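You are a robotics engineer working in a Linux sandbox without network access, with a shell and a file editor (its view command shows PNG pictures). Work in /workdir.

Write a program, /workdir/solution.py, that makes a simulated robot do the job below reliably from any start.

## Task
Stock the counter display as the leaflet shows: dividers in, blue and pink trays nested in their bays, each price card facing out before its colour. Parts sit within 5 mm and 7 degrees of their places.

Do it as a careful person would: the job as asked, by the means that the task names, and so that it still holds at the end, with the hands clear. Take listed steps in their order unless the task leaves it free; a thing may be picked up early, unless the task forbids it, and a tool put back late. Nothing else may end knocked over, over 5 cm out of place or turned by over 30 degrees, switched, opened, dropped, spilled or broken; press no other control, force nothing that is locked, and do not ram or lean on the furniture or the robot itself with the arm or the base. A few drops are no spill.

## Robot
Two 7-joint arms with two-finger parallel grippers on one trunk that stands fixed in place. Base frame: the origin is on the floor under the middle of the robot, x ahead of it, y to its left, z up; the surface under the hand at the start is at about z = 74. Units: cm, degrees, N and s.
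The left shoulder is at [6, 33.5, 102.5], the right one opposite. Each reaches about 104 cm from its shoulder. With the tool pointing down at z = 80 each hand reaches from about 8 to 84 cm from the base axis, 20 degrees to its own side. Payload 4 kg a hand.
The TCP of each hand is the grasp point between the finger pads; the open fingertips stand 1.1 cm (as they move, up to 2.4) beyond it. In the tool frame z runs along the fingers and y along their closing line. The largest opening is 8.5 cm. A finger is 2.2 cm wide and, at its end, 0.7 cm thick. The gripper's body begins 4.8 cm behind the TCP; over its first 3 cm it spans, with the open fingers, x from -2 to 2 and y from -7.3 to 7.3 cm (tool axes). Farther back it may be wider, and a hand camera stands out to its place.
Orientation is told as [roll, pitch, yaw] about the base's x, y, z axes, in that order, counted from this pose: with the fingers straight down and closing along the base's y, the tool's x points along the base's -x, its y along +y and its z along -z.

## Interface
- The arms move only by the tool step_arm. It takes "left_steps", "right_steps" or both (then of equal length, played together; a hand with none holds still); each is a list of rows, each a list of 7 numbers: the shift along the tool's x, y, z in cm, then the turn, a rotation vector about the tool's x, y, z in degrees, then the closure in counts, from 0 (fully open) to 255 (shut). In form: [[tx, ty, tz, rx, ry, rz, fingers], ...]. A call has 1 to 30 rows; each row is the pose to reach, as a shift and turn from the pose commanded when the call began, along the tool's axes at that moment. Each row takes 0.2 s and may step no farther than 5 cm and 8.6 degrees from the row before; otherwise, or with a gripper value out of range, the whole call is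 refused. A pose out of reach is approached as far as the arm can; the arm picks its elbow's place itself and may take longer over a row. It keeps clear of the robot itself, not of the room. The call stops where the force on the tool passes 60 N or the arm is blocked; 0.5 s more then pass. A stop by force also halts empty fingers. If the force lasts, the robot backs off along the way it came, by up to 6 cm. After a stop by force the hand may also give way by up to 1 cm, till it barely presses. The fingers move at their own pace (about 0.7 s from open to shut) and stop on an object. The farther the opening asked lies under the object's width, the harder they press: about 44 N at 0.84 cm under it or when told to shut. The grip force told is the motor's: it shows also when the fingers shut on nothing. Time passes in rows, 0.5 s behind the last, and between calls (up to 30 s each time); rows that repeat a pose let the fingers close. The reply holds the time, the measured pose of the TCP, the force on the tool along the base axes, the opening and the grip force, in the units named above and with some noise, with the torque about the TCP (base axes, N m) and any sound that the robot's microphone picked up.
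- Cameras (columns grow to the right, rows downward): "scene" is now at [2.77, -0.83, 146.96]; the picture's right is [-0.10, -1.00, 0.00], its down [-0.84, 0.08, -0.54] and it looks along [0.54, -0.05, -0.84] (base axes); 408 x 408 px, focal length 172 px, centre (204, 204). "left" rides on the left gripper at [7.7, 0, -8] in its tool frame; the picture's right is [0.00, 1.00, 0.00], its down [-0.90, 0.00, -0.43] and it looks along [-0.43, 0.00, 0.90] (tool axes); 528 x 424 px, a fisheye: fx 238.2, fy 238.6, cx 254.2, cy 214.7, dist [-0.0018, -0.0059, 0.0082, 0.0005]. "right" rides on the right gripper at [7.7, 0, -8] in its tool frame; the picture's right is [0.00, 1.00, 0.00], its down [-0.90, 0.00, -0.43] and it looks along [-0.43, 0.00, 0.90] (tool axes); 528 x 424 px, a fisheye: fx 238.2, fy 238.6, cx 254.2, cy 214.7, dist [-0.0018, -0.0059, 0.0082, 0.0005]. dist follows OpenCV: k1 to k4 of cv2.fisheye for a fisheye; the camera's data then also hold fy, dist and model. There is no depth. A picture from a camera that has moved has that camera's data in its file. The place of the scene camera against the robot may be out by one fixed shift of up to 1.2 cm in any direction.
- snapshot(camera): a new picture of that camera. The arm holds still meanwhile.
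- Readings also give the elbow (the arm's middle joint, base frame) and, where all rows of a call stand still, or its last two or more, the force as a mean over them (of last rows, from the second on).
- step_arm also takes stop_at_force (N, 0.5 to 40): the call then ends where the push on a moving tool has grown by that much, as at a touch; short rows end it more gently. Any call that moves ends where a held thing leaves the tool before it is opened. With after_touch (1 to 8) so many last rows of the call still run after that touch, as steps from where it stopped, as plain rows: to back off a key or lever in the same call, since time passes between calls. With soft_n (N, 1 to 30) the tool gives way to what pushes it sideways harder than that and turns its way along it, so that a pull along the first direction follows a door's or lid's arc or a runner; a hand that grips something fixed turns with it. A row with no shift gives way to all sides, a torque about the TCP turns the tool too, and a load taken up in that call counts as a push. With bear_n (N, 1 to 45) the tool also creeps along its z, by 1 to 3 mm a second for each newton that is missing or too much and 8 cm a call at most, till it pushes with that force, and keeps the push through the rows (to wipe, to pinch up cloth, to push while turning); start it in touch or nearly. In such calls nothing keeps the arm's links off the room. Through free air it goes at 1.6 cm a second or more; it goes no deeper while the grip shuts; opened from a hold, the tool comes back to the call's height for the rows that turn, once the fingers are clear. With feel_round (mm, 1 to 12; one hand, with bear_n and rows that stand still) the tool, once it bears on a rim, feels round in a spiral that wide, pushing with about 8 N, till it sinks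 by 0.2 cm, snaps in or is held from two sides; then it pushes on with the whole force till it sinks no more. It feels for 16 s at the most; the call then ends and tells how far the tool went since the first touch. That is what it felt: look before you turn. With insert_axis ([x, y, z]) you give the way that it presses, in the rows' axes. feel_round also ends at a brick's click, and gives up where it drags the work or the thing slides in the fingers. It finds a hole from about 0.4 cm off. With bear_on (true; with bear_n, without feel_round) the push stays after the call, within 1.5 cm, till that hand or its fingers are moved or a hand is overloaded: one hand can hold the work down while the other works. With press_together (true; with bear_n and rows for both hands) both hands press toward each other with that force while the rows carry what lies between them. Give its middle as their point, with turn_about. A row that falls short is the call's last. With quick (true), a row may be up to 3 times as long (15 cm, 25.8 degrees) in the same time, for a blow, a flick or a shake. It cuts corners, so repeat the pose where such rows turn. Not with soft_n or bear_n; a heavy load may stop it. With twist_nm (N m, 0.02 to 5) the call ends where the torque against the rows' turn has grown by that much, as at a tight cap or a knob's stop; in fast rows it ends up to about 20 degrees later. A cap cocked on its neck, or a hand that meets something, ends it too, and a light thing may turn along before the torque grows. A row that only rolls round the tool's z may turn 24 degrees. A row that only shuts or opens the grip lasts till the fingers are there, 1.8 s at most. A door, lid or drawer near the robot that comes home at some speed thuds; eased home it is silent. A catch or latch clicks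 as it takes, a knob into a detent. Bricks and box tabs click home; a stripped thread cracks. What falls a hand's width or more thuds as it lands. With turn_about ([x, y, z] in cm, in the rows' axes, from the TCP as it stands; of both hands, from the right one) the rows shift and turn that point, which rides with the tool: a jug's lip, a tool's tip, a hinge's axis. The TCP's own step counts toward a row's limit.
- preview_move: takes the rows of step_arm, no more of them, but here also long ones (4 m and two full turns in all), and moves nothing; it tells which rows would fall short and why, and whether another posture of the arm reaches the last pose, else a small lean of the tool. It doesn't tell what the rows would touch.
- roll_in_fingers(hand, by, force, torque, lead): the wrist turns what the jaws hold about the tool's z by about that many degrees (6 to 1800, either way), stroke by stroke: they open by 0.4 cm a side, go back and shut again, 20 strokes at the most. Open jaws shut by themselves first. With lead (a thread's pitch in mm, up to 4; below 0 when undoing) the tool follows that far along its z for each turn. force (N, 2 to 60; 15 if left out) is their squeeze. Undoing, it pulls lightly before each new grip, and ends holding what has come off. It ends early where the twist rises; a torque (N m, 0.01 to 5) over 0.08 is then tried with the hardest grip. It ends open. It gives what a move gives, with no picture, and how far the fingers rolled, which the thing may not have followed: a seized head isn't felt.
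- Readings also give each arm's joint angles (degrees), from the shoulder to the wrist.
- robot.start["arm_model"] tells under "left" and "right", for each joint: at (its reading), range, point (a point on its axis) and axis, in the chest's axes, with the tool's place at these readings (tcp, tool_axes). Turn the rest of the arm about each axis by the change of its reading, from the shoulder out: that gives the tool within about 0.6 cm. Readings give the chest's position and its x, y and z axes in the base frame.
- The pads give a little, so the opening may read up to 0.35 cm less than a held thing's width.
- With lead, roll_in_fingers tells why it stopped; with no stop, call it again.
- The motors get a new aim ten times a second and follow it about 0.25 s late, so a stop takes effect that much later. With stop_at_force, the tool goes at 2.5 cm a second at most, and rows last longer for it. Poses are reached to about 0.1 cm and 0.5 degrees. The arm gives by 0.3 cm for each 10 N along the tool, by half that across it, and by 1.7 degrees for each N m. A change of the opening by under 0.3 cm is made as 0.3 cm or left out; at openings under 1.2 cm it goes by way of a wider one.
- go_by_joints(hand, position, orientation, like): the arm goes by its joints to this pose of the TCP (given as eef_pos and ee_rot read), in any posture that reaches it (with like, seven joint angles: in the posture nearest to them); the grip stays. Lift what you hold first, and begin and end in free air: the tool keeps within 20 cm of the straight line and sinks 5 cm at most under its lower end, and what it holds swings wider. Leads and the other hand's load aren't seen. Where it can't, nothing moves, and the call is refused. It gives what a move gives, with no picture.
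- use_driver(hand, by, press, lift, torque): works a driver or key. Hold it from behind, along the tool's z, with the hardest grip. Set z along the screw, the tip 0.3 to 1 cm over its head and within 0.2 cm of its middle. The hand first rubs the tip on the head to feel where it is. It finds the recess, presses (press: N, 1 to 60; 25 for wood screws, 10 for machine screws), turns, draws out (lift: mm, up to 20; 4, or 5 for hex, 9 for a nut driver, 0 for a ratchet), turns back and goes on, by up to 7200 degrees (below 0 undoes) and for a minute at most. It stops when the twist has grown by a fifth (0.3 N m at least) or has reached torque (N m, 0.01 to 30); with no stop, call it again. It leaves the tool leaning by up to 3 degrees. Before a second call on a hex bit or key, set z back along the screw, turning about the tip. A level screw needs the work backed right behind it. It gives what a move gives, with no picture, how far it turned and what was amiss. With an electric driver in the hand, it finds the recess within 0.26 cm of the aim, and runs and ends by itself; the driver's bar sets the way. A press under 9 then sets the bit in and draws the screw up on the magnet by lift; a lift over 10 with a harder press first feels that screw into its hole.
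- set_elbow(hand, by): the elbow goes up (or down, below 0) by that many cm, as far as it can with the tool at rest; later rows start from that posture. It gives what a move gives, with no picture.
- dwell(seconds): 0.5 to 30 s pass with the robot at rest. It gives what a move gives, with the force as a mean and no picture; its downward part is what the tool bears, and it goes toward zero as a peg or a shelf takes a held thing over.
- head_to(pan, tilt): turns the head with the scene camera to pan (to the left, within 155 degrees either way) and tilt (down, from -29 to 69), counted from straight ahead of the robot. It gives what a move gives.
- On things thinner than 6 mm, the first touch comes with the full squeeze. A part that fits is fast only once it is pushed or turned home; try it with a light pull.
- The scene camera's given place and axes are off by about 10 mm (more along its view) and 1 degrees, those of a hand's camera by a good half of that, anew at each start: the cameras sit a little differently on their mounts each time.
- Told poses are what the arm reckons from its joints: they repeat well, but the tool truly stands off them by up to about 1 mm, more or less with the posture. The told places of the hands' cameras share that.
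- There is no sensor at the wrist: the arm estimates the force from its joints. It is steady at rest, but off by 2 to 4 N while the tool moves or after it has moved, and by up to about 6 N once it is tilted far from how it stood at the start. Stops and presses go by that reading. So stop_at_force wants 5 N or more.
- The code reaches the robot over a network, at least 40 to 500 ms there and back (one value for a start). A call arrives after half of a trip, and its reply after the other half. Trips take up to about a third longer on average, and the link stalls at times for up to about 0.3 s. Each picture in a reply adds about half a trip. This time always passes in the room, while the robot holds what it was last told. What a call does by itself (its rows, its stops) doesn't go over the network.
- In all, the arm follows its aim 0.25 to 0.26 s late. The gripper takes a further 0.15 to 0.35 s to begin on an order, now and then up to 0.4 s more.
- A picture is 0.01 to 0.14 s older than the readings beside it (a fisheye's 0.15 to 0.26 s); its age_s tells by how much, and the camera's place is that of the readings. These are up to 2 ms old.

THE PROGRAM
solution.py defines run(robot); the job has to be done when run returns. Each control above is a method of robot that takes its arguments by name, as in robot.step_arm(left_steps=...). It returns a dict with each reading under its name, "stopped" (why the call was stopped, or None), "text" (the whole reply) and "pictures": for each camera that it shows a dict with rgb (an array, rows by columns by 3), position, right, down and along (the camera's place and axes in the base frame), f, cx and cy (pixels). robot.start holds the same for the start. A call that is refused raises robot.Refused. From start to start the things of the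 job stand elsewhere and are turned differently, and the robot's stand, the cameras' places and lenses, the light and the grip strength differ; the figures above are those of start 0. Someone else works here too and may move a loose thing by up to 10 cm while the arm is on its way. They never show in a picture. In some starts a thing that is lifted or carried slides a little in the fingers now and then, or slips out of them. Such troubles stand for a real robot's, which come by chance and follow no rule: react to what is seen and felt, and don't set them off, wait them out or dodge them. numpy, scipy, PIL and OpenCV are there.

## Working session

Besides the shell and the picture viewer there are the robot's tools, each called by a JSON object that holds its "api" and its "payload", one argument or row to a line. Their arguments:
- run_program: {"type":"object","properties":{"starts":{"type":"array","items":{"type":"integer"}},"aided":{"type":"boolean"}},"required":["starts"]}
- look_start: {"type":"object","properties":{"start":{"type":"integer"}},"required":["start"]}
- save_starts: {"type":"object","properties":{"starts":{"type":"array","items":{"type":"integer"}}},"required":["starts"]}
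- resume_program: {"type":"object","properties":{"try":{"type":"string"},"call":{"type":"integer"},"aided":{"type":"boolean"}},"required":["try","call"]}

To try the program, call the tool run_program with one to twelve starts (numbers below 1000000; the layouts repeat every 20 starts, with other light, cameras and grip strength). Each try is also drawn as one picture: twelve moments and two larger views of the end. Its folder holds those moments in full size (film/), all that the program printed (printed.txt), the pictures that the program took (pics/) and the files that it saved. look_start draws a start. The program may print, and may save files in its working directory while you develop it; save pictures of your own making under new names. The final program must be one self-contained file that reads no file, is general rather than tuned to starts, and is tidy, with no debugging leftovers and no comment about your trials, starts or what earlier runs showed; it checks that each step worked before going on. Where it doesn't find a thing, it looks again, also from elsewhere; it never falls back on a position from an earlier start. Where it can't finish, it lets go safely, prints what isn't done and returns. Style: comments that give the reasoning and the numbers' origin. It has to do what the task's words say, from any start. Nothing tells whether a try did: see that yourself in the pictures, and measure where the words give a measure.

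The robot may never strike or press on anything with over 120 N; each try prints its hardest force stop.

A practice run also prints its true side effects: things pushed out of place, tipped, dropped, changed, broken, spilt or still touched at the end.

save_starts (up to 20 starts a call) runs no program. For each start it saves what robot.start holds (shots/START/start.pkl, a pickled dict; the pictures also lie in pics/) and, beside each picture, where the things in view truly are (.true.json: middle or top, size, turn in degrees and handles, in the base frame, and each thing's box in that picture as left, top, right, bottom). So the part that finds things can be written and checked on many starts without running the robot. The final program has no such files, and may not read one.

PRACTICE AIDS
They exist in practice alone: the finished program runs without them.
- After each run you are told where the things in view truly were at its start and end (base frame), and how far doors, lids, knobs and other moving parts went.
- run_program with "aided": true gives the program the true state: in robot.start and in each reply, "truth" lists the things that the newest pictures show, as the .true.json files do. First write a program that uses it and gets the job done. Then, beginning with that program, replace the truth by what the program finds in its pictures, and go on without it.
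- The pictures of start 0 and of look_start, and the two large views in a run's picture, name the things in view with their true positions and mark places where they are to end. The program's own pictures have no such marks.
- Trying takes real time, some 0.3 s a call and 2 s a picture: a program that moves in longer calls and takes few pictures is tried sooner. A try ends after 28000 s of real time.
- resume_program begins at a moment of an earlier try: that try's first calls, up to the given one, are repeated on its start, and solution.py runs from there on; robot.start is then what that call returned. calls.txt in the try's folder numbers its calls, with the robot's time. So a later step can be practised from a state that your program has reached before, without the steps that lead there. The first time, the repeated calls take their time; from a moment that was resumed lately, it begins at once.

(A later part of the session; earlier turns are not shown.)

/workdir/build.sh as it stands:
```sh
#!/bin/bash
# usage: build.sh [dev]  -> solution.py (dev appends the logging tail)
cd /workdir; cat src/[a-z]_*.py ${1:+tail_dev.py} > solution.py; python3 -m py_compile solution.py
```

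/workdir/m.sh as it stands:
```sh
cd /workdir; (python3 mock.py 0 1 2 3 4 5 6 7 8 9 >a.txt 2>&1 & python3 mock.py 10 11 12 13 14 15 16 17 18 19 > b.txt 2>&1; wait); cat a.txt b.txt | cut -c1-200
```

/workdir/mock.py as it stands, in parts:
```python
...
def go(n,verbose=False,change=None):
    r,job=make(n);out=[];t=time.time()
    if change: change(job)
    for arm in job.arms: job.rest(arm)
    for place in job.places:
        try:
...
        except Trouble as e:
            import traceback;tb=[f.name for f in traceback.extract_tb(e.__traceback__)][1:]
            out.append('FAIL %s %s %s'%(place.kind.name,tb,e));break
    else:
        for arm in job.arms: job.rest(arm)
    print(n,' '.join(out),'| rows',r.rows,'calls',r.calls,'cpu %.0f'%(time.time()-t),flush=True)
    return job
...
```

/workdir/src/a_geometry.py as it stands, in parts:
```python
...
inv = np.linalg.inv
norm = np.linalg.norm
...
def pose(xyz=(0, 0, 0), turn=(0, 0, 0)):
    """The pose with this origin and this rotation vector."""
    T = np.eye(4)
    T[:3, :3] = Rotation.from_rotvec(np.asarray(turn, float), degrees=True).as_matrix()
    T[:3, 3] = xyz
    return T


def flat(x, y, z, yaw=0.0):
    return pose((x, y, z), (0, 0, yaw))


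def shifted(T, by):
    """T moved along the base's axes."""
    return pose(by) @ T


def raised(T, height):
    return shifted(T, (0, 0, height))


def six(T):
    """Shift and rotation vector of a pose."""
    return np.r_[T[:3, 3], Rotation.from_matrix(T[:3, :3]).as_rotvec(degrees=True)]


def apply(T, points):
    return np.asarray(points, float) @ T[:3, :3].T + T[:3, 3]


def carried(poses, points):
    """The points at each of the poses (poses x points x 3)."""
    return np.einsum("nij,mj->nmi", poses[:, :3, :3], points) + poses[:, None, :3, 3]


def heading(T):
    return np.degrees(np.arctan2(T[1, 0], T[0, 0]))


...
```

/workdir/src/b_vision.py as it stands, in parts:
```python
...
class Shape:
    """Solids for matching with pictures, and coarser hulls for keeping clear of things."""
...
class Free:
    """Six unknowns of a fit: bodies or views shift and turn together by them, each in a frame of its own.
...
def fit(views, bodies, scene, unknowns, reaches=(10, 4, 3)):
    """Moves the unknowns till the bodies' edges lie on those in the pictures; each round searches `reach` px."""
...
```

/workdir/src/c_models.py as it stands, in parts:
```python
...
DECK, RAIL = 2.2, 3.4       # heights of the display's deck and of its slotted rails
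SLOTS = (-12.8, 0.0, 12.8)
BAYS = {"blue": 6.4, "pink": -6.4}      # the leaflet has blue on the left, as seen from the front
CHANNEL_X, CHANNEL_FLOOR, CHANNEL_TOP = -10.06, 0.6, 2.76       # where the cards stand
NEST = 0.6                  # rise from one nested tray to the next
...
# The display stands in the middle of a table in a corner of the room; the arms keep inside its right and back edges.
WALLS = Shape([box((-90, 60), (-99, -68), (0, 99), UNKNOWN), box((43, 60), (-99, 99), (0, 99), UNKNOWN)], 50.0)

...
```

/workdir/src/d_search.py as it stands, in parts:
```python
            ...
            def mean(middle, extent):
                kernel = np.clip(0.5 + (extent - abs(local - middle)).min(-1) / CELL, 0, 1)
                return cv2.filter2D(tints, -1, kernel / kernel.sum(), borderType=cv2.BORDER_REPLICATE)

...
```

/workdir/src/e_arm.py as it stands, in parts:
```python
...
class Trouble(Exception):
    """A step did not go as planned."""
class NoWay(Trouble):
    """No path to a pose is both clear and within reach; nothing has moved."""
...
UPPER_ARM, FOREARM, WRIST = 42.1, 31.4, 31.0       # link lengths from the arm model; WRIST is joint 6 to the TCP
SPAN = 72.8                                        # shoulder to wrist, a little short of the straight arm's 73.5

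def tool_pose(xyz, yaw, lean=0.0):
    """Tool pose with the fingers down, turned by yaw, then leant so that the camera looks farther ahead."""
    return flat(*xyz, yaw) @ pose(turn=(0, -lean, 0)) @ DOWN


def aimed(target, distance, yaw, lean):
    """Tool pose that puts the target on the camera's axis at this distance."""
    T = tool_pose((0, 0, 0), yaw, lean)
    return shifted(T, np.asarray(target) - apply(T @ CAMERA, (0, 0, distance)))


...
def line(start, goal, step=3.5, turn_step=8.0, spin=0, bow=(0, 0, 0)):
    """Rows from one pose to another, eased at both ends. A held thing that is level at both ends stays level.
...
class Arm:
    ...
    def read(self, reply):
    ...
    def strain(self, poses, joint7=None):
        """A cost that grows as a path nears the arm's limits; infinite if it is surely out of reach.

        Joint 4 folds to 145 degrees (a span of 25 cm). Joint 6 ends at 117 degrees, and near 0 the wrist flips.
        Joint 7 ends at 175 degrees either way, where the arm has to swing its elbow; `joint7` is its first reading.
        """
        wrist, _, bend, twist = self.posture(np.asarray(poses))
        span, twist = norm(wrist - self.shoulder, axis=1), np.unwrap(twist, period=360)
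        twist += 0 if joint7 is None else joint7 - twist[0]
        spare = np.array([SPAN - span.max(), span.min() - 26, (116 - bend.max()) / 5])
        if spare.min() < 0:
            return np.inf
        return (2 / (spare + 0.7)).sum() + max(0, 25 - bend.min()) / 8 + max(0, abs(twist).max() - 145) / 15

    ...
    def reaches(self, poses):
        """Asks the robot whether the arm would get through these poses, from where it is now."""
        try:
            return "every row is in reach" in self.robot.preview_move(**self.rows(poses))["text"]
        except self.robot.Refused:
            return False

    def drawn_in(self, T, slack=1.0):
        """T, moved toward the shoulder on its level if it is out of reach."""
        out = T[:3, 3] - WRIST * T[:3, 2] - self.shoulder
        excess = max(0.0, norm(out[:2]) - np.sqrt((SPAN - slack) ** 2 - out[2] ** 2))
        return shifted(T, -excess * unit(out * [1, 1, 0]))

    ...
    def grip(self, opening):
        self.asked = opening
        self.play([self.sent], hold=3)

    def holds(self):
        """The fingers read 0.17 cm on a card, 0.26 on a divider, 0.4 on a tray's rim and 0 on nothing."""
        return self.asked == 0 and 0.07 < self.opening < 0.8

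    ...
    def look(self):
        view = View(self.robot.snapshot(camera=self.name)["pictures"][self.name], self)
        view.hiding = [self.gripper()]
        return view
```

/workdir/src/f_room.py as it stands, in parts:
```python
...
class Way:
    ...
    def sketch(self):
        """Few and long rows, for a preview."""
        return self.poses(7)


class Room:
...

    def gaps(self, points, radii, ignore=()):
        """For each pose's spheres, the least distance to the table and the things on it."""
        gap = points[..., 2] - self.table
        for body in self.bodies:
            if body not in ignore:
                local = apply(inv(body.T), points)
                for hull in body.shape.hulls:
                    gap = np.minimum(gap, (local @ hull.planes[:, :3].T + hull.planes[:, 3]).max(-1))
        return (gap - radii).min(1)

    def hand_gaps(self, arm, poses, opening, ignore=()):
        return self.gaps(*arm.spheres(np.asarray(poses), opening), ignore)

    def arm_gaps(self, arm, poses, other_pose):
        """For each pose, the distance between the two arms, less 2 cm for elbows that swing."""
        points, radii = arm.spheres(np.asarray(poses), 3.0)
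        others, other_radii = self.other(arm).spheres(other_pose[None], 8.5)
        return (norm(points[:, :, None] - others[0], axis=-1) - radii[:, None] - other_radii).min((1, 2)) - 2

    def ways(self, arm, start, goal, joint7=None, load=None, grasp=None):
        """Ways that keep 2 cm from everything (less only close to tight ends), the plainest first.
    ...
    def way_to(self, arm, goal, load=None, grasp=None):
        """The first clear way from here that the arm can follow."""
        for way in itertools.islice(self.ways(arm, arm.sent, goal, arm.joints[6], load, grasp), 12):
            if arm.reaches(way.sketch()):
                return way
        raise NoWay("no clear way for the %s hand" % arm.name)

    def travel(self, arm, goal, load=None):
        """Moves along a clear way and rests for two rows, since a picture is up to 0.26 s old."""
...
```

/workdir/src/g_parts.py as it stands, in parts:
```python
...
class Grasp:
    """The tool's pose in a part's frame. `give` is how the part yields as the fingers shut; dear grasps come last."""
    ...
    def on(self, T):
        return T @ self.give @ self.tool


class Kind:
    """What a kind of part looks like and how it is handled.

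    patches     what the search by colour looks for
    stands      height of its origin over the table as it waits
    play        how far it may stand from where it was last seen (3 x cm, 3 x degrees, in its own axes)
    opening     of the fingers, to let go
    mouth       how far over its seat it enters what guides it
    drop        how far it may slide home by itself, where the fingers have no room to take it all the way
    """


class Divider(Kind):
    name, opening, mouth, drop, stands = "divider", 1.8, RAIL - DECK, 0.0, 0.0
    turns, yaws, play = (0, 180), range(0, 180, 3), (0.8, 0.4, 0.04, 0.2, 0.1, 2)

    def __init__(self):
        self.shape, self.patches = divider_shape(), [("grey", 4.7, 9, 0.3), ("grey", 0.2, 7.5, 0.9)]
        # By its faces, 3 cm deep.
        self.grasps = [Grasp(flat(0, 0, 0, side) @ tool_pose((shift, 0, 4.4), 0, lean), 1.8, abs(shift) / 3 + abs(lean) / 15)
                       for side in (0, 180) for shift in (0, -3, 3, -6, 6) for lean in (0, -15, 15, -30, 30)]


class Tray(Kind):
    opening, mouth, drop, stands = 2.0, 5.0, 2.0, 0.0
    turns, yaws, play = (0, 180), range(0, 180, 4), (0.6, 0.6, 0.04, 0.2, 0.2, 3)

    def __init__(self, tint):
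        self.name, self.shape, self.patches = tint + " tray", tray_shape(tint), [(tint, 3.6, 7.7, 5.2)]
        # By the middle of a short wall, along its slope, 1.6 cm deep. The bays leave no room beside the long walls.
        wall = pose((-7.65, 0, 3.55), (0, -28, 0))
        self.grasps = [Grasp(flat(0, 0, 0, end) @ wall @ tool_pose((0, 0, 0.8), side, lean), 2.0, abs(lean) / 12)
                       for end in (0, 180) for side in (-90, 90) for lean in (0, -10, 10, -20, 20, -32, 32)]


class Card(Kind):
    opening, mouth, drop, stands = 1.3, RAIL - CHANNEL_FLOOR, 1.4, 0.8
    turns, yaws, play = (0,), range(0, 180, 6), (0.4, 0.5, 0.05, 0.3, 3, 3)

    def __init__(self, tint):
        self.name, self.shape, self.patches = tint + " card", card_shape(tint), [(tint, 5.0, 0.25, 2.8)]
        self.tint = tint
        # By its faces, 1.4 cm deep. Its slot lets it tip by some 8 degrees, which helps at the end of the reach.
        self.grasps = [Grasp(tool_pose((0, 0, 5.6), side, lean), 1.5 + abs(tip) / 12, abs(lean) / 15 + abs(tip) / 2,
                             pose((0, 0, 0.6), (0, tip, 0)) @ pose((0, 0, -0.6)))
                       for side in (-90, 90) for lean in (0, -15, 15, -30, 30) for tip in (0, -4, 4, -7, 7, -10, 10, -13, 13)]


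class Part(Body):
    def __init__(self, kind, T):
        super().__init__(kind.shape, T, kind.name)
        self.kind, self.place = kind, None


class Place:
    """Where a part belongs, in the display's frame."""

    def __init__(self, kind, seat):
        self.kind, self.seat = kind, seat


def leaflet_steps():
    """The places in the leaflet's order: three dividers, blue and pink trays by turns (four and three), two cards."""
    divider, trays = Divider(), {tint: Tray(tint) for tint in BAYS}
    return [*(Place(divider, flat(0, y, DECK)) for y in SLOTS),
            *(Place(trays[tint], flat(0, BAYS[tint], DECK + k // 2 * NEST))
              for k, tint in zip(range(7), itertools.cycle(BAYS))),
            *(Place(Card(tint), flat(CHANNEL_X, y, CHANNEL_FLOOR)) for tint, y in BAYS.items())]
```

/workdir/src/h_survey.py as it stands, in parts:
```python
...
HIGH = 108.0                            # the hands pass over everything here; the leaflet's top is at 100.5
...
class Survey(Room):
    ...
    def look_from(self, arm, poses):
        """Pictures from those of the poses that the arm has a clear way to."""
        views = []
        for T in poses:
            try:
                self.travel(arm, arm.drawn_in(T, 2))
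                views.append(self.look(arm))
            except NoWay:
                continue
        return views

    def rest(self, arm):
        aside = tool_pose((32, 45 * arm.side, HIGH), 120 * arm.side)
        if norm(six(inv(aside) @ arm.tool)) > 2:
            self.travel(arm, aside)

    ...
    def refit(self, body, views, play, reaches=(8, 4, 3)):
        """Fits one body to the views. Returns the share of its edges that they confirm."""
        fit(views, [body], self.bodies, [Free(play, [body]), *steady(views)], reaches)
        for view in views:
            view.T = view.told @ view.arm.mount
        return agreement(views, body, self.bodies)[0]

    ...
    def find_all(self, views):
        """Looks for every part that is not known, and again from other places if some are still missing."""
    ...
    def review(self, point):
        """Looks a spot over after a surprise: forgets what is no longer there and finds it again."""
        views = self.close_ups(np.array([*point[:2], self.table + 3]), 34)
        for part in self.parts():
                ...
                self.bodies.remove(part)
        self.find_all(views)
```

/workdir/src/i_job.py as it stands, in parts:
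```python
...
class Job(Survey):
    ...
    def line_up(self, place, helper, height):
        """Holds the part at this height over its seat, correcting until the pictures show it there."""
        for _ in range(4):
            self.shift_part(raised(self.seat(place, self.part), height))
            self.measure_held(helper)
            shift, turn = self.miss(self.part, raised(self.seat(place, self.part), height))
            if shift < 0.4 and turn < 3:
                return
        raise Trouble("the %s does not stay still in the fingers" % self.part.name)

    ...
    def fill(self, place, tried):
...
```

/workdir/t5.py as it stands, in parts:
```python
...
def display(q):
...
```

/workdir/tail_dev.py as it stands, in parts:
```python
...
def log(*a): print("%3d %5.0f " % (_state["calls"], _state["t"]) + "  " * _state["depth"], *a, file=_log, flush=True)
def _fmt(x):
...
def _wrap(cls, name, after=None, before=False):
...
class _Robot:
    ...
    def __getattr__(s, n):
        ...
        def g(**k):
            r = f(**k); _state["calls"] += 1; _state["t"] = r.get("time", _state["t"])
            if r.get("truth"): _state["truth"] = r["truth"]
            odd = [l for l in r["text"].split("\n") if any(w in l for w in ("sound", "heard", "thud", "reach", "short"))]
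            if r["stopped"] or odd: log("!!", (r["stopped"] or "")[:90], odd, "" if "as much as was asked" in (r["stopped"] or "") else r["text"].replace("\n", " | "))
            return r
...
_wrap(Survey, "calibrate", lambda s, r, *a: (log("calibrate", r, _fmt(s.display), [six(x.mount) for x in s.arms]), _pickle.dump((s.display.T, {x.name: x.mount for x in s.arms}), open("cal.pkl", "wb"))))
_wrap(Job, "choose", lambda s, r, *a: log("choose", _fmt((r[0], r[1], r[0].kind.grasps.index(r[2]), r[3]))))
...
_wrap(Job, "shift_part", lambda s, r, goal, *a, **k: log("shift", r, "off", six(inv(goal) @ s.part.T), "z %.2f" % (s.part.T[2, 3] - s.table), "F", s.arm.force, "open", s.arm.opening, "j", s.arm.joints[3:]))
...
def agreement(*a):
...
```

```bash
cd /workdir && python3 - <<'E'
p='src/e_arm.py'; s=open(p).read()
s=s.replace("SPAN = 72.8                                        # shoulder to wrist, a little short of the straight arm's 73.5","SPAN = UPPER_ARM + FOREARM                         # shoulder to wrist of the straight arm")
s=s.replace("span.min() - 26, (116 - bend.max()) / 5]","span.min() - 25, (118 - bend.max()) / 5]").replace("(2 / (spare + 0.7))","(2 / (spare + 0.05))")
s=s.replace("def drawn_in(self, T, slack=1.0):","def drawn_in(self, T, slack=1.7):")
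open(p,'w').write(s)
p='src/h_survey.py'; s=open(p).read()
s=s.replace("arm.drawn_in(T, 2))","arm.drawn_in(T, 2.7))")
s=s.replace('''    def rest(self, arm):
        aside = tool_pose((32, 45 * arm.side, HIGH), 120 * arm.side)
        if norm(six(inv(aside) @ arm.tool)) > 2:
            self.travel(arm, aside)''','''    def aside(self, arm):
        """Where an idle hand leaves the display and most of the table to the other one."""
        middle = self.display.T[1, 3] if self.display else 0.0
        return tool_pose((30, arm.side * max(44, 45 + arm.side * middle), HIGH), 120 * arm.side)

    def rest(self, arm):
        if norm(six(inv(self.aside(arm)) @ arm.tool)) > 2:
            self.travel(arm, self.aside(arm))''')
open(p,'w').write(s)

p='src/g_parts.py'; s=open(p).read()
s=s.replace('''    drop        how far it may slide home by itself, where the fingers have no room to take it all the way
''','')
s=s.replace('name, opening, mouth, drop, stands = "divider", 1.8, RAIL - DECK, 0.0, 0.0','name, opening, mouth, stands = "divider", 1.8, RAIL - DECK, 0.0')
s=s.replace("opening, mouth, drop, stands = 2.0, 5.0, 2.0, 0.0","opening, mouth, stands = 2.0, 5.0, 0.0")
s=s.replace("opening, mouth, drop, stands = 1.3, RAIL - CHANNEL_FLOOR, 1.4, 0.8","opening, mouth, stands = 1.3, RAIL - CHANNEL_FLOOR, 0.8")
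a=s.index("        # By the middle of a short wall");b=s.index("\n\nclass Card")
s=s[:a]+'''        # By the middle of a wall, along its slope, 1.6 cm deep. The bays seldom leave room beside the long walls.
        walls = [flat(0, 0, 0, turn) @ pose((-half, 0, 3.55), (0, -28, 0))
                 for turn, half in ((0, 7.65), (180, 7.65), (90, 5.15), (270, 5.15))]
        self.grasps = [Grasp(wall @ tool_pose((0, 0, 0.8), side, lean), 2.0, abs(lean) / 12 + 2 * (number > 1))
                       for number, wall in enumerate(walls) for side in (-90, 90) for lean in (0, -10, 10, -20, 20, -32, 32)]
'''+s[b:]
a=s.index("class Place:")
s=s[:a]+'''class Place:
    """Where a part is to go, in the display's frame.

    `drop` is how far it may slide home by itself, where the fingers have no room to take it all the way.
    """

    def __init__(self, kind, seat, drop=0.3):
        self.kind, self.seat, self.drop = kind, seat, drop


def leaflet_steps():
    """The places in the leaflet's order: three dividers, blue and pink trays by turns (four and three), two cards."""
    divider, trays = Divider(), {tint: Tray(tint) for tint in BAYS}
    return [*(Place(divider, flat(0, y, DECK)) for y in SLOTS),
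            *(Place(trays[tint], flat(0, BAYS[tint], DECK + k // 2 * NEST), 2.0 if k > 1 else 0.3)
              for k, tint in zip(range(7), itertools.cycle(BAYS))),
            *(Place(Card(tint), flat(CHANNEL_X, y, CHANNEL_FLOOR), 1.4) for tint, y in BAYS.items())]
'''
open(p,'w').write(s)
E
cat > src/i_plan.py <<'E'


# ---------------------------------------------------------------- choosing what to take, and how

CARRY = 7.0                 # a carried part passes this far over the table: 2 cm over any loose thing
BACK = pose((0, 0, -7))     # from a grasp to where the fingers are clear and the camera sees the part


class Move:
    """A part to be brought to a place by an arm. `goal` is the tool's pose there."""

    def __init__(self, part, place, arm, grasp, goal, cost):
        self.part, self.place, self.arm, self.grasp, self.goal, self.cost = part, place, arm, grasp, goal, cost


class Planner(Survey):

    def loose(self, kind=None):
        return [part for part in self.parts(kind) if not part.place]

    def lifted(self, T):
        return T @ pose((0, 0, max(CARRY - (T[2, 3] - self.table), 3.0)))

    def staged(self, place, goal):
        """Where the hand stops to have its part measured: a divider's place is only 1.5 mm from the header."""
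        return shifted(goal, self.display.T[:3, :3] @ (-2.5, 0, max(place.kind.mouth + 2, CARRY - place.seat[2, 3])))

    def release_height(self, move, tool):
        """How far over `tool` the fingers have to stay to keep 1 mm from the things round the seat as they open."""
        heights = np.arange(0, move.place.drop + 0.05, 0.1)
        poses = [raised(tool, height) for height in heights]
        gaps = [self.hand_gaps(move.arm, poses, opening, [move.part]) for opening in (0.3, 0.9, move.part.kind.opening)]
        clear = np.min(gaps, 0) > 0.1
        return heights[clear.argmax()] if clear.any() else None

    def effort(self, arm, poses):
        if self.arm_gaps(arm, poses, self.aside(self.other(arm))).min() < 1:
            return np.inf
        return arm.strain(poses) + norm(poses[0][:3, 3] - arm.shoulder) / 40

    def takings(self, part, T):
        """(arm, grasp, cost) for each way to take the part at pose T; room and reach to spare make it cheap."""
        for arm, grasp in itertools.product(self.arms, part.kind.grasps):
            at = grasp.on(T)
            cost = grasp.cost + self.effort(arm, [at, at @ BACK, self.lifted(T @ grasp.give) @ grasp.tool])
            if cost < np.inf:
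                gap = self.hand_gaps(arm, [at, *line(at, at @ BACK, 2)], grasp.opening, [part]).min()
                if gap > 0.15:
                    yield arm, grasp, cost + 2 / (gap + 0.3)

    def moves(self, part, place, takings):
        """The takings that also do at the place, cheapest first."""
        moves = []
        for (arm, grasp, cost), turn in itertools.product(takings, part.kind.turns):
            goal = self.display.T @ place.seat @ flat(0, 0, 0, turn) @ grasp.tool
            if place in self.places and goal[:3, 2] @ self.display.T[:3, 0] < -0.1:     # it would lean over the header
                continue
            move = Move(part, place, arm, grasp, goal, cost + self.effort(arm, [goal, goal @ BACK, self.staged(place, goal)]))
            if move.cost < np.inf and self.release_height(move, goal) is not None:
                move.cost += 2 * part.failures.count((arm, grasp))
                moves.append(move)
        return sorted(moves, key=lambda move: move.cost)

    def workable(self, move):
        """Whether the arm can follow a clear way to the part and on to the place."""
        arm, part, grasp = move.arm, move.part, move.grasp
        self.rest(self.other(arm))
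        arm.asked = grasp.opening
        at, lifted = grasp.on(part.T), self.lifted(part.T @ grasp.give) @ grasp.tool
        try:
            taking = [*self.way_to(arm, at @ BACK).sketch(), at, lifted]
        except NoWay:
            return False
        carries = self.ways(arm, lifted, self.staged(move.place, move.goal), None, part, grasp.tool)
        return arm.reaches(taking) and any(arm.reaches([*taking, *way.sketch(), move.goal, move.goal @ BACK])
                                           for way in itertools.islice(carries, 4))

    def free_spots(self, part):
        """Places on the table, 3 cm from everything else, where the part could be set down."""
        spots = [flat(x, y, 0, yaw) for x in (-20, -12, -3, 6, 14) for y in range(-48, 49, 6) for yaw in (0, 45, 90, 135)]
        outlines = carried(self.display.T @ np.array(spots), part.shape.outline)
        inside = apply(inv(self.display.T), outlines)[..., 0].min(1) > TABLE_FRONT
        clear = self.gaps(outlines, 0, [part], table=False) > 3
        return [Place(part.kind, spot) for spot, good in zip(spots, inside & clear) if good]

    def shunts(self, part, place):
        """Moves of a part to spots from where it can be brought to the place, or, without a place, just out of the way."""
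        takings, moves = list(self.takings(part, part.T)), []
        spots = self.free_spots(part) if takings else []
        for spot in spots[::1 + len(spots) // 25]:
            onward = self.moves(part, place, self.takings(part, self.display.T @ spot.seat)) if place else []
            for move in self.moves(part, spot, takings)[:2] if onward or not place else []:
                move.cost += onward[0].cost if place else 0
                moves.append(move)
        return sorted(moves, key=lambda move: move.cost)

    def options(self, place):
        """Moves toward filling the place: straight there, else by way of the table, else clearing a neighbour away."""
        parts = self.loose(place.kind)
        direct = [move for part in parts for move in self.moves(part, place, self.takings(part, part.T))]
        yield from sorted(direct, key=lambda move: move.cost)[:30]
        if place.kind not in self.cards:
            for part in parts:
                yield from self.shunts(part, place)[:10]
        for other in self.loose():
            if other.kind not in self.cards and any(0 < norm(other.T[:3, 3] - part.T[:3, 3]) < 18 for part in parts):
                yield from self.shunts(other, None)[:10]

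    def choose(self, place):
        for move in self.options(place):
            if self.workable(move):
                return move
        raise Trouble("no %s can be taken" % place.kind.name)
E
rm src/i_job.py; cat > src/j_job.py <<'E'


# ---------------------------------------------------------------- the job

SLIDE = (0.8, 0.05, 0.8, 1.5, 6, 0.7)       # how a pinched part may lie off its grasp, in tool axes
ATTEMPTS = 8


class Job(Planner):

    def __init__(self, robot):
        super().__init__(robot)
        self.arm = self.part = self.home = None     # the hand at work, its part, and where that was taken from

    def seat(self, place, part):
        """The part's pose in its place, the way round that is nearest to how it stands."""
        seats = [self.display.T @ place.seat @ flat(0, 0, 0, turn) for turn in place.kind.turns]
        return max(seats, key=lambda T: T[:3, 0] @ part.T[:3, 0])

    def miss(self, part, goal):
        """How far the part is from a pose: cm at its middle, and degrees."""
        off, middle = inv(goal) @ part.T, part.shape.outline.mean(0)
        return norm(apply(off, middle) - middle), norm(six(off)[3:])

    def watch(self, helper, move):
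        """Posts the free hand beside the place: the holding hand's camera sees a divider or card only edge-on."""
        target = apply(self.display.T @ move.place.seat, (0, 0, 4))
        helper.asked = 8.5
        turns = (50, 70, 35) if move.part.kind in self.cards else (85, 65, 105)
        for distance, turn, lean in itertools.product((30, 36, 44), turns, (33, 20)):
            T = helper.drawn_in(aimed(target, distance, heading(self.display.T) - turn * helper.side, lean), 2.7)
            if helper.strain([T]) < np.inf and self.arm_gaps(move.arm, [move.arm.tool, move.goal, move.goal @ BACK], T).min() > 2.5:
                try:
                    return self.travel(helper, T)
                except NoWay:
                    continue
        raise NoWay("no post for the %s hand to watch from" % helper.name)

    def pick(self, grasp):
        """Looks at the part from just above, takes it and lifts it."""
        arm, part = self.arm, self.part
        self.travel(arm, grasp.on(part.T) @ BACK)
        if self.refit(part, [self.look(arm)], part.kind.play) < 0.45:
            raise Trouble("the %s is not where it was" % part.name)
        at = grasp.on(part.T)
        arm.move(at @ pose((0, 0, -4)))
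        if not arm.move(at, 0.8, hold=1, stop_at_force=7):
            raise Trouble("the fingers met something over the " + part.name)
        arm.grip(0)
        if not arm.holds():
            raise Trouble("the fingers missed the " + part.name)
        self.home, part.T = part.T, arm.tool @ inv(grasp.tool)
        self.shift_part(self.lifted(part.T), 2.0)

    def shift_part(self, goal, step=1.0, **options):
        """Moves the held part straight to a pose. False if the arm was stopped."""
        arm, part = self.arm, self.part
        grasp = inv(part.T) @ arm.tool
        done = arm.move(goal @ grasp, step, hold=2, **options)
        part.T = arm.tool @ inv(grasp)
        if not arm.holds():
            raise Trouble("the %s slipped out of the fingers" % part.name)
        return done

    def measure_held(self, helper):
        """Fits the held part and the display to the same pictures, so that the arm's own errors drop out."""
        arm, part = self.arm, self.part
        views = [self.look(each) for each in (arm, helper) if each]
        fixed = [self.display, *(each for each in self.parts() if each.place)]
        frames = [self.display.T] * len(fixed)
        unknowns = [Free(SLIDE, [part], [arm.tool]), Free((0.1, 0.1, 0.05, 0.02, 0.02, 0.15), fixed, frames),
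                    *(Free([0.1] * 6, [view]) for view in views[1:])]
        fit(views, [part, self.display], self.bodies, unknowns, (14, 7, 4, 3))
        if agreement(views, part, self.bodies)[0] < 0.35:
            raise Trouble("the %s is not seen in the fingers" % part.name)

    def line_up(self, place, helper, height):
        """Holds the part at this height over its seat, correcting until the pictures show it there."""
        for _ in range(4):
            self.shift_part(raised(self.seat(place, self.part), height))
            self.measure_held(helper)
            shift, turn = self.miss(self.part, raised(self.seat(place, self.part), height))
            if shift < 0.4 and turn < 3:
                return
        raise Trouble("the %s does not stay still in the fingers" % self.part.name)

    def insert(self, move, helper):
        """Brings the held part over its place, lines it up by sight and lowers it with a guard on the force."""
        arm, part, place = move.arm, move.part, move.place
        self.travel(arm, self.staged(place, move.goal), part)
        if not arm.holds():
            raise Trouble("the %s slipped out of the fingers" % part.name)
        if helper:
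            self.watch(helper, move)
        self.measure_held(helper)
        for _ in range(3):
            self.line_up(place, helper, part.kind.mouth + 0.8)
            seat = self.seat(place, part)
            short = self.release_height(move, seat @ inv(part.T) @ arm.tool)
            if short is None:
                break
            self.shift_part(raised(seat, part.kind.mouth + 0.4))
            self.shift_part(raised(seat, short or -0.15), 0.35, stop_at_force=6)
            if part.T[2, 3] - seat[2, 3] < short + 0.4:
                return
        raise Trouble("the %s does not go into its place" % part.name)

    def let_go(self):
        self.arm.grip(self.part.kind.opening)
        self.arm.move(self.arm.sent @ BACK, 2.0, hold=2)

    def carry_out(self, move):
        arm, part, place = move.arm, move.part, move.place
        self.arm, self.part = arm, part
        helper = self.other(arm) if place in self.places and not isinstance(place.kind, Tray) else None
        self.pick(move.grasp)
        self.insert(move, helper)
        self.let_go()
        part.T = self.seat(place, part)
        share = self.refit(part, [self.look(each) for each in (arm, helper) if each], (0.4, 0.4, 0.3, 3, 3, 3))
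        shift, turn = self.miss(part, self.seat(place, part))
        if share < 0.4 or (place in self.places and (shift > 0.45 or turn > 6)):
            raise Trouble("the %s does not sit right" % part.name)
        part.place = place if place in self.places else None

    def free_hand(self):
        """Sets a held part down where it was taken from, and draws the fingers clear."""
        arm, part = self.arm, self.part
        if arm and arm.holds():
            self.shift_part(raised(part.T, max(0.0, self.table + CARRY - part.T[2, 3])))
            self.rest(self.other(arm))
            self.travel(arm, raised(self.home, CARRY) @ inv(part.T) @ arm.tool, part)
            self.shift_part(raised(self.home, 2))
            self.shift_part(raised(self.home, -0.3), 0.35, stop_at_force=6)
            self.let_go()
        elif arm and arm.tool[2, 3] < self.table + 10:
            self.let_go()

    def stock(self, place):
        """Fills one place. After any trouble the table is looked over before the next attempt."""
        for _ in range(ATTEMPTS):
            move = self.arm = self.part = None
            try:
                move = self.choose(place)
                self.carry_out(move)
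                if move.place is place:
                    return
                continue
            except Trouble as trouble:
                print("%s; looking again" % trouble)
            self.free_hand()
            if move:
                self.bodies.remove(move.part)
                self.review(move.part.T[:3, 3])
                for part in self.loose(move.part.kind):
                    part.failures.append((move.arm, move.grasp))
            else:
                self.find_all([])
        raise Trouble("no %s could be put in" % place.kind.name)
E
python3 - <<'E'
import os
os.chdir('/workdir')
p='src/g_parts.py'; s=open(p).read()
s=s.replace("self.kind, self.place = kind, None","self.kind, self.place, self.failures = kind, None, []")
open(p,'w').write(s)
p='src/f_room.py'; s=open(p).read()
s=s.replace('''    def gaps(self, points, radii, ignore=()):''','''    def gaps(self, points, radii, ignore=(), table=True):''').replace("gap = points[..., 2] - self.table\n","gap = points[..., 2] - (self.table if table else -np.inf)\n")
open(p,'w').write(s)
p='src/c_models.py'; s=open(p).read()
s=s.replace("WALLS = Shape(","TABLE_FRONT = -27.0\nWALLS = Shape(")
open(p,'w').write(s)
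p='mock.py'; s=open(p).read()
s=s.replace('''            job.fill(place,tried:=[]);out.append(tried[-1][1].name[0]+str(place.kind.grasps.index(tried[-1][2])))''','''            for _ in range(4):
                m=job.choose(place);job.carry_out(m);out.append(m.arm.name[0]+str(m.part.kind.grasps.index(m.grasp))+('' if m.place is place else '(shunt %s %s)'%(m.part.name,m.place.seat[:2,3])))
                if m.place is place: break
            else: raise Trouble('loop')''')
open(p,'w').write(s)
p='tail_dev.py'; s=open(p).read()
s=s.replace('''_fmt((r[0], r[1], r[0].kind.grasps.index(r[2]), r[3])))''','''_fmt((r.part, r.arm, r.part.kind.grasps.index(r.grasp), r.place, r.cost)))''')
s=s.replace('''_wrap(Job, "fill", lambda s, r, p, *a: log("filled", np.array(s.miss(s.part, s.seat(p, s.part)))), before=True)''','''_wrap(Job, "carry_out", lambda s, r, m: log("filled", np.array(s.miss(s.part, s.seat(m.place, s.part)))))
_wrap(Job, "workable", lambda s, r, m: r or log("not workable", m.arm.name, m.part.T[:2, 3], m.part.kind.grasps.index(m.grasp)))''')
s=s.replace('''            if r["stopped"] or odd:''','''            if n == "preview_move": odd and log("  preview", r["text"][:130])
            elif r["stopped"] or odd:''')
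open(p,'w').write(s)
E
time bash m.sh
```

```text
0 r0 r0 l0 l21 r16 r2 r2 r14 l22 r0 r7 r1 | rows 1712 calls 163 cpu 10
1 r0 r25 r25 l7 l7 l7 l21 r42(shunt blue tray [-20.  12.]) l21 r13 r2 r0 r0 | rows 1879 calls 176 cpu 15
2 r25 l25 l10 r0 r14 l7 r0 r0 l11 l7 r0 r0 | rows 1698 calls 162 cpu 9
3 r0 l25 l25 l7 l21 l7 l21 r16 r18 r35 r0 r0 | rows 1685 calls 161 cpu 9
4 r0 r0 l25 l21 l21 r14 l7 r2 l21 l11 r0 r0 | rows 1788 calls 164 cpu 9
5 r0 l0 l0 r0 l7 l21 l21 l7 l11 r0 r0 r0 | rows 1681 calls 162 cpu 9
6 r0 l0 l35 l9 r0 r18 r0 l9 l14 r49 r0 r0 | rows 1753 calls 164 cpu 8
7 r25 r0 r0 l21 l21 r0 l8 r14 l9 r35 r0 r0 | rows 1802 calls 166 cpu 10
8 r0 l0 l35 l21 r14 l21 l21 r2 l16 r0 r0 r0 | rows 1850 calls 168 cpu 10
9 r0 r0 l10 l23 l21 r4 l8 l7 l15 r2 r0 r0 | rows 1756 calls 163 cpu 8
10 r0 r0 l0 r0 l7 l21 r0 r0 l21 l7 r0 r0 | rows 1739 calls 163 cpu 9
11 r0 r0 l0 l7 l7 r14 r16 l7 l21 r36 r0 r0 | rows 1860 calls 168 cpu 9
12 r0 r0 r0 l21 l7 l7 l8 r16 l21 r16 r0 r0 | rows 1638 calls 158 cpu 9
13 r0 r0 l10 r14 l21 l21 r14 r0 l25 l7 r0 r0 | rows 1704 calls 162 cpu 9
14 r0 r35 l25 r0 l7 r0 l7 r14 l7 r2 r0 r0 | rows 1775 calls 164 cpu 9
15 r0 r0 l0 l7 l21 r0 r16 r14 l7 r0 r0 r0 | rows 1790 calls 166 cpu 10
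16 r0 r0 r27 r0 r16 l7 r16 l7 l21 r13 r0 r0 | rows 1777 calls 165 cpu 9
17 r0 r0 r25 r0 l21 l21 l7 r0 l7 l7 r0 r0 | rows 1645 calls 162 cpu 9
18 r0 r0 r35 l21 l7 r0 l14 r2 r2 r2 r0 r0 | rows 1724 calls 162 cpu 9
19 r0 r0 l0 l7 l21 r14 l9 l7 l8 r2 r0 r0 | rows 1722 calls 161 cpu 9
real	1m38.112s
user	3m5.859s
sys	0m2.222s
```

```bash
cd /workdir && ./build.sh dev
```

```text
(no output)
```

{"api": "run_program", "payload": {
  "starts": [1,2,3,4],
  "aided": true
}}

```text
start 1: the program ran to its end; ended at 816 s after 670 calls; force stops 0; side effects: none; picture: runs/012_start1/film.png
truly, at the start (base frame, cm): shelf divider middle [35.7, 8.4, 76.5], turned 71.0 degrees; shelf divider middle [34.9, -18.3, 76.5], turned -88.0 degrees; shelf divider middle [43.2, -18.8, 76.5], turned 101.0 degrees; snack tray middle [73.6, 13.0, 75.9], turned -83.0 degrees; snack tray middle [38.3, -54.7, 75.9], turned 177.0 degrees; snack tray middle [49.5, 31.2, 75.9], turned 104.0 degrees; snack tray middle [63.9, -34.7, 75.9], turned -92.0 degrees; snack tray middle [50.0, 15.4, 75.9], turned -82.0 degrees; snack tray middle [45.7, -37.5, 75.9], turned -78.0 degrees; snack tray middle [76.6, 30.0, 75.9], turned 60.0 degrees; price card middle [65.2, -48.4, 77.1], turned -68.0 degrees; price card middle [60.6, -50.2, 77.1], turned -68.0 degrees; counter display middle [57.7, -12.0, 79.0], turned -90.0 degrees; ticket block middle [62.9, -49.3, 75.0], turned -68.0 degrees; leaflet middle [87.8, -16.2, 87.3], turned -88.0 degrees
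truly, at the end (base frame, cm): shelf divider middle [58.1, -11.9, 78.7], turned 0.0 degrees; shelf divider middle [58.0, 0.8, 78.7], turned 0.0 degrees; shelf divider middle [58.1, -24.8, 78.7], turned 180.0 degrees; snack tray middle [58.4, -5.7, 78.1], turned -90.0 degrees; snack tray middle [58.4, -5.7, 79.8], turned -89.0 degrees; snack tray middle [58.4, -5.7, 78.7], turned 90.0 degrees; snack tray middle [58.4, -5.7, 79.2], turned 91.0 degrees; snack tray middle [58.2, -18.2, 78.1], turned -91.0 degrees; snack tray middle [58.2, -18.2, 79.2], turned -91.0 degrees; snack tray middle [58.2, -18.2, 78.7], turned 89.0 degrees; price card middle [48.0, -5.5, 76.9], turned -90.0 degrees; price card middle [48.0, -18.3, 76.9], turned -90.0 degrees
the blue tray does not go into its place; looking again
The display is stocked.

start 2: the program ran to its end; ended at 1319 s after 1064 calls; force stops 0; side effects: none; picture: runs/012_start2/film.png
truly, at the start (base frame, cm): shelf divider middle [25.4, 2.1, 76.5], turned 90.0 degrees; shelf divider middle [29.6, 1.3, 76.5], turned -88.0 degrees; shelf divider middle [34.1, 1.9, 76.5], turned -92.0 degrees; snack tray middle [54.9, 25.4, 75.9], turned -93.0 degrees; snack tray middle [41.6, -43.1, 75.9], turned 178.0 degrees; snack tray middle [33.4, 45.8, 75.9], turned 92.0 degrees; snack tray middle [61.5, -21.3, 75.9], turned -81.0 degrees; snack tray middle [34.6, 28.1, 75.9], turned -74.0 degrees; snack tray middle [33.6, -24.6, 75.9], turned -76.0 degrees; snack tray middle [59.6, 52.4, 75.9], turned -66.0 degrees; price card middle [66.1, -34.3, 77.1], turned -67.0 degrees; price card middle [61.5, -36.3, 77.1], turned -67.0 degrees; counter display middle [47.7, 3.0, 79.0], turned -90.0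 degrees; leaflet middle [78.4, 10.6, 87.3], turned -97.0 degrees; ticket block middle [63.8, -35.3, 75.0], turned -67.0 degrees
truly, at the end (base frame, cm): shelf divider middle [48.0, -9.8, 78.7], turned 0.0 degrees; shelf divider middle [48.1, 3.0, 78.7], turned -180.0 degrees; shelf divider middle [48.1, 15.8, 78.7], turned 0.0 degrees; snack tray middle [48.3, 9.3, 79.2], turned -90.0 degrees; snack tray middle [48.2, 9.3, 78.1], turned -90.0 degrees; snack tray middle [48.3, 9.3, 78.7], turned -90.0 degrees; snack tray middle [48.3, 9.3, 79.8], turned -90.0 degrees; snack tray middle [48.3, -3.5, 78.7], turned -89.0 degrees; snack tray middle [48.3, -3.5, 78.1], turned 91.0 degrees; snack tray middle [48.3, -3.5, 79.2], turned -89.0 degrees; price card middle [64.1, -35.1, 76.1], turned -67.0 degrees; price card middle [61.5, -36.3, 77.1], turned -67.0 degrees
the divider is not seen in the fingers; looking again
no clear way for the left hand; looking again
the blue tray does not go into its place; looking again
the fingers missed the pink tray; looking again
no clear way for the right hand; looking again
no blue card can be taken; looking again
no blue card can be taken; looking again
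no blue card can be taken; looking again
no blue card can be taken; looking again
Stopping: the right hand did not get through
Not done: blue card, pink card

start 3: the program ran to its end; ended at 741 s after 686 calls; force stops 0; side effects: none; picture: runs/012_start3/film.png
truly, at the start (base frame, cm): shelf divider middle [21.8, -14.3, 76.5], turned -90.0 degrees; shelf divider middle [25.7, -17.1, 76.5], turned -87.0 degrees; shelf divider middle [32.7, -19.6, 76.5], turned -85.0 degrees; snack tray middle [54.1, 7.8, 75.9], turned -87.0 degrees; snack tray middle [32.4, -62.6, 75.9], turned 9.0 degrees; snack tray middle [40.0, 31.3, 75.9], turned -169.0 degrees; snack tray middle [54.2, -41.1, 75.9], turned -89.0 degrees; snack tray middle [29.8, 6.8, 75.9], turned -89.0 degrees; snack tray middle [32.3, -42.4, 75.9], turned -70.0 degrees; snack tray middle [71.9, 26.1, 75.9], turned 154.0 degrees; price card middle [64.2, -55.7, 77.1], turned -114.0 degrees; price card middle [59.6, -53.7, 77.1], turned -114.0 degrees; counter display middle [47.7, -17.0, 79.0], turned -90.0 degrees
truly, at the end (base frame, cm): shelf divider middle [48.0, -4.2, 78.7], turned 180.0 degrees; shelf divider middle [48.0, -17.0, 78.7], turned 0.0 degrees; shelf divider middle [48.0, -29.8, 78.7], turned 0.0 degrees; snack tray middle [48.1, -10.6, 78.7], turned -90.0 degrees; snack tray middle [48.1, -10.6, 79.2], turned 90.0 degrees; snack tray middle [48.1, -10.6, 78.1], turned -90.0 degrees; snack tray middle [48.1, -10.6, 79.8], turned -90.0 degrees; snack tray middle [48.2, -23.4, 78.7], turned 90.0 degrees; snack tray middle [48.3, -23.4, 79.2], turned 90.0 degrees; snack tray middle [48.2, -23.4, 78.1], turned 90.0 degrees; price card middle [38.0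, -10.5, 76.9], turned -89.0 degrees; price card middle [37.9, -23.3, 76.9], turned -90.0 degrees
the right hand did not get through; looking again
the right hand did not get through; looking again
no clear way for the left hand; looking again
no clear way for the left hand; looking again
no clear way for the left hand; looking again
The display is stocked.

start 4: the program ran to its end; ended at 1396 s after 1032 calls; force stops 0; side effects: none; picture: runs/012_start4/film.png
truly, at the start (base frame, cm): shelf divider middle [31.2, -18.6, 76.5], turned -91.0 degrees; shelf divider middle [36.8, 0.0, 76.5], turned -84.0 degrees; shelf divider middle [43.1, -6.5, 76.5], turned -79.0 degrees; snack tray middle [63.0, 24.5, 75.9], turned -108.0 degrees; snack tray middle [51.1, -49.3, 75.9], turned 100.0 degrees; snack tray middle [44.2, 43.1, 75.9], turned 20.0 degrees; snack tray middle [64.3, -28.6, 75.9], turned -90.0 degrees; snack tray middle [38.9, 22.3, 75.9], turned -84.0 degrees; snack tray middle [43.6, -26.6, 75.9], turned -95.0 degrees; snack tray middle [73.0, 44.5, 75.9], turned -174.0 degrees; price card middle [74.8, -41.2, 77.1], turned -91.0 degrees; price card middle [69.8, -41.1, 77.1], turned -91.0 degrees; counter display middle [57.7, -2.0, 79.0], turned -90.0 degrees; leaflet middle [86.5, 7.2, 87.3], turned -90.0 degrees
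truly, at the end (base frame, cm): shelf divider middle [58.0, -14.8, 78.7], turned 0.0 degrees; shelf divider middle [58.0, -2.0, 78.7], turned 0.0 degrees; shelf divider middle [58.0, 10.8, 78.7], turned 0.0 degrees; snack tray middle [63.0, 24.5, 75.9], turned -108.0 degrees; snack tray middle [58.4, 4.4, 78.7], turned 89.0 degrees; snack tray middle [58.4, 4.4, 78.1], turned -91.0 degrees; snack tray middle [58.4, 4.4, 79.2], turned -91.0 degrees; snack tray middle [58.5, -8.5, 78.1], turned -89.0 degrees; snack tray middle [58.6, -8.5, 78.7], turned -89.0 degrees; snack tray middle [58.6, -8.5, 79.2], turned 91.0 degrees; price card middle [74.8, -41.2, 77.1], turned -91.0 degrees; price card middle [69.8, -41.1, 77.1], turned -91.0 degrees
the divider does not go into its place; looking again
no clear way for the left hand; looking again
no clear way for the left hand; looking again
the pink tray does not sit right; looking again
no pink tray can be taken; looking again
no pink tray can be taken; looking again
no pink tray can be taken; looking again
no pink tray can be taken; looking again
no pink tray can be taken; looking again
no pink tray can be taken; looking again
no pink tray can be taken; looking again
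no pink tray can be taken; looking again
Stopping: no pink tray could be put in
Not done: pink tray, blue tray, blue card, pink card
```

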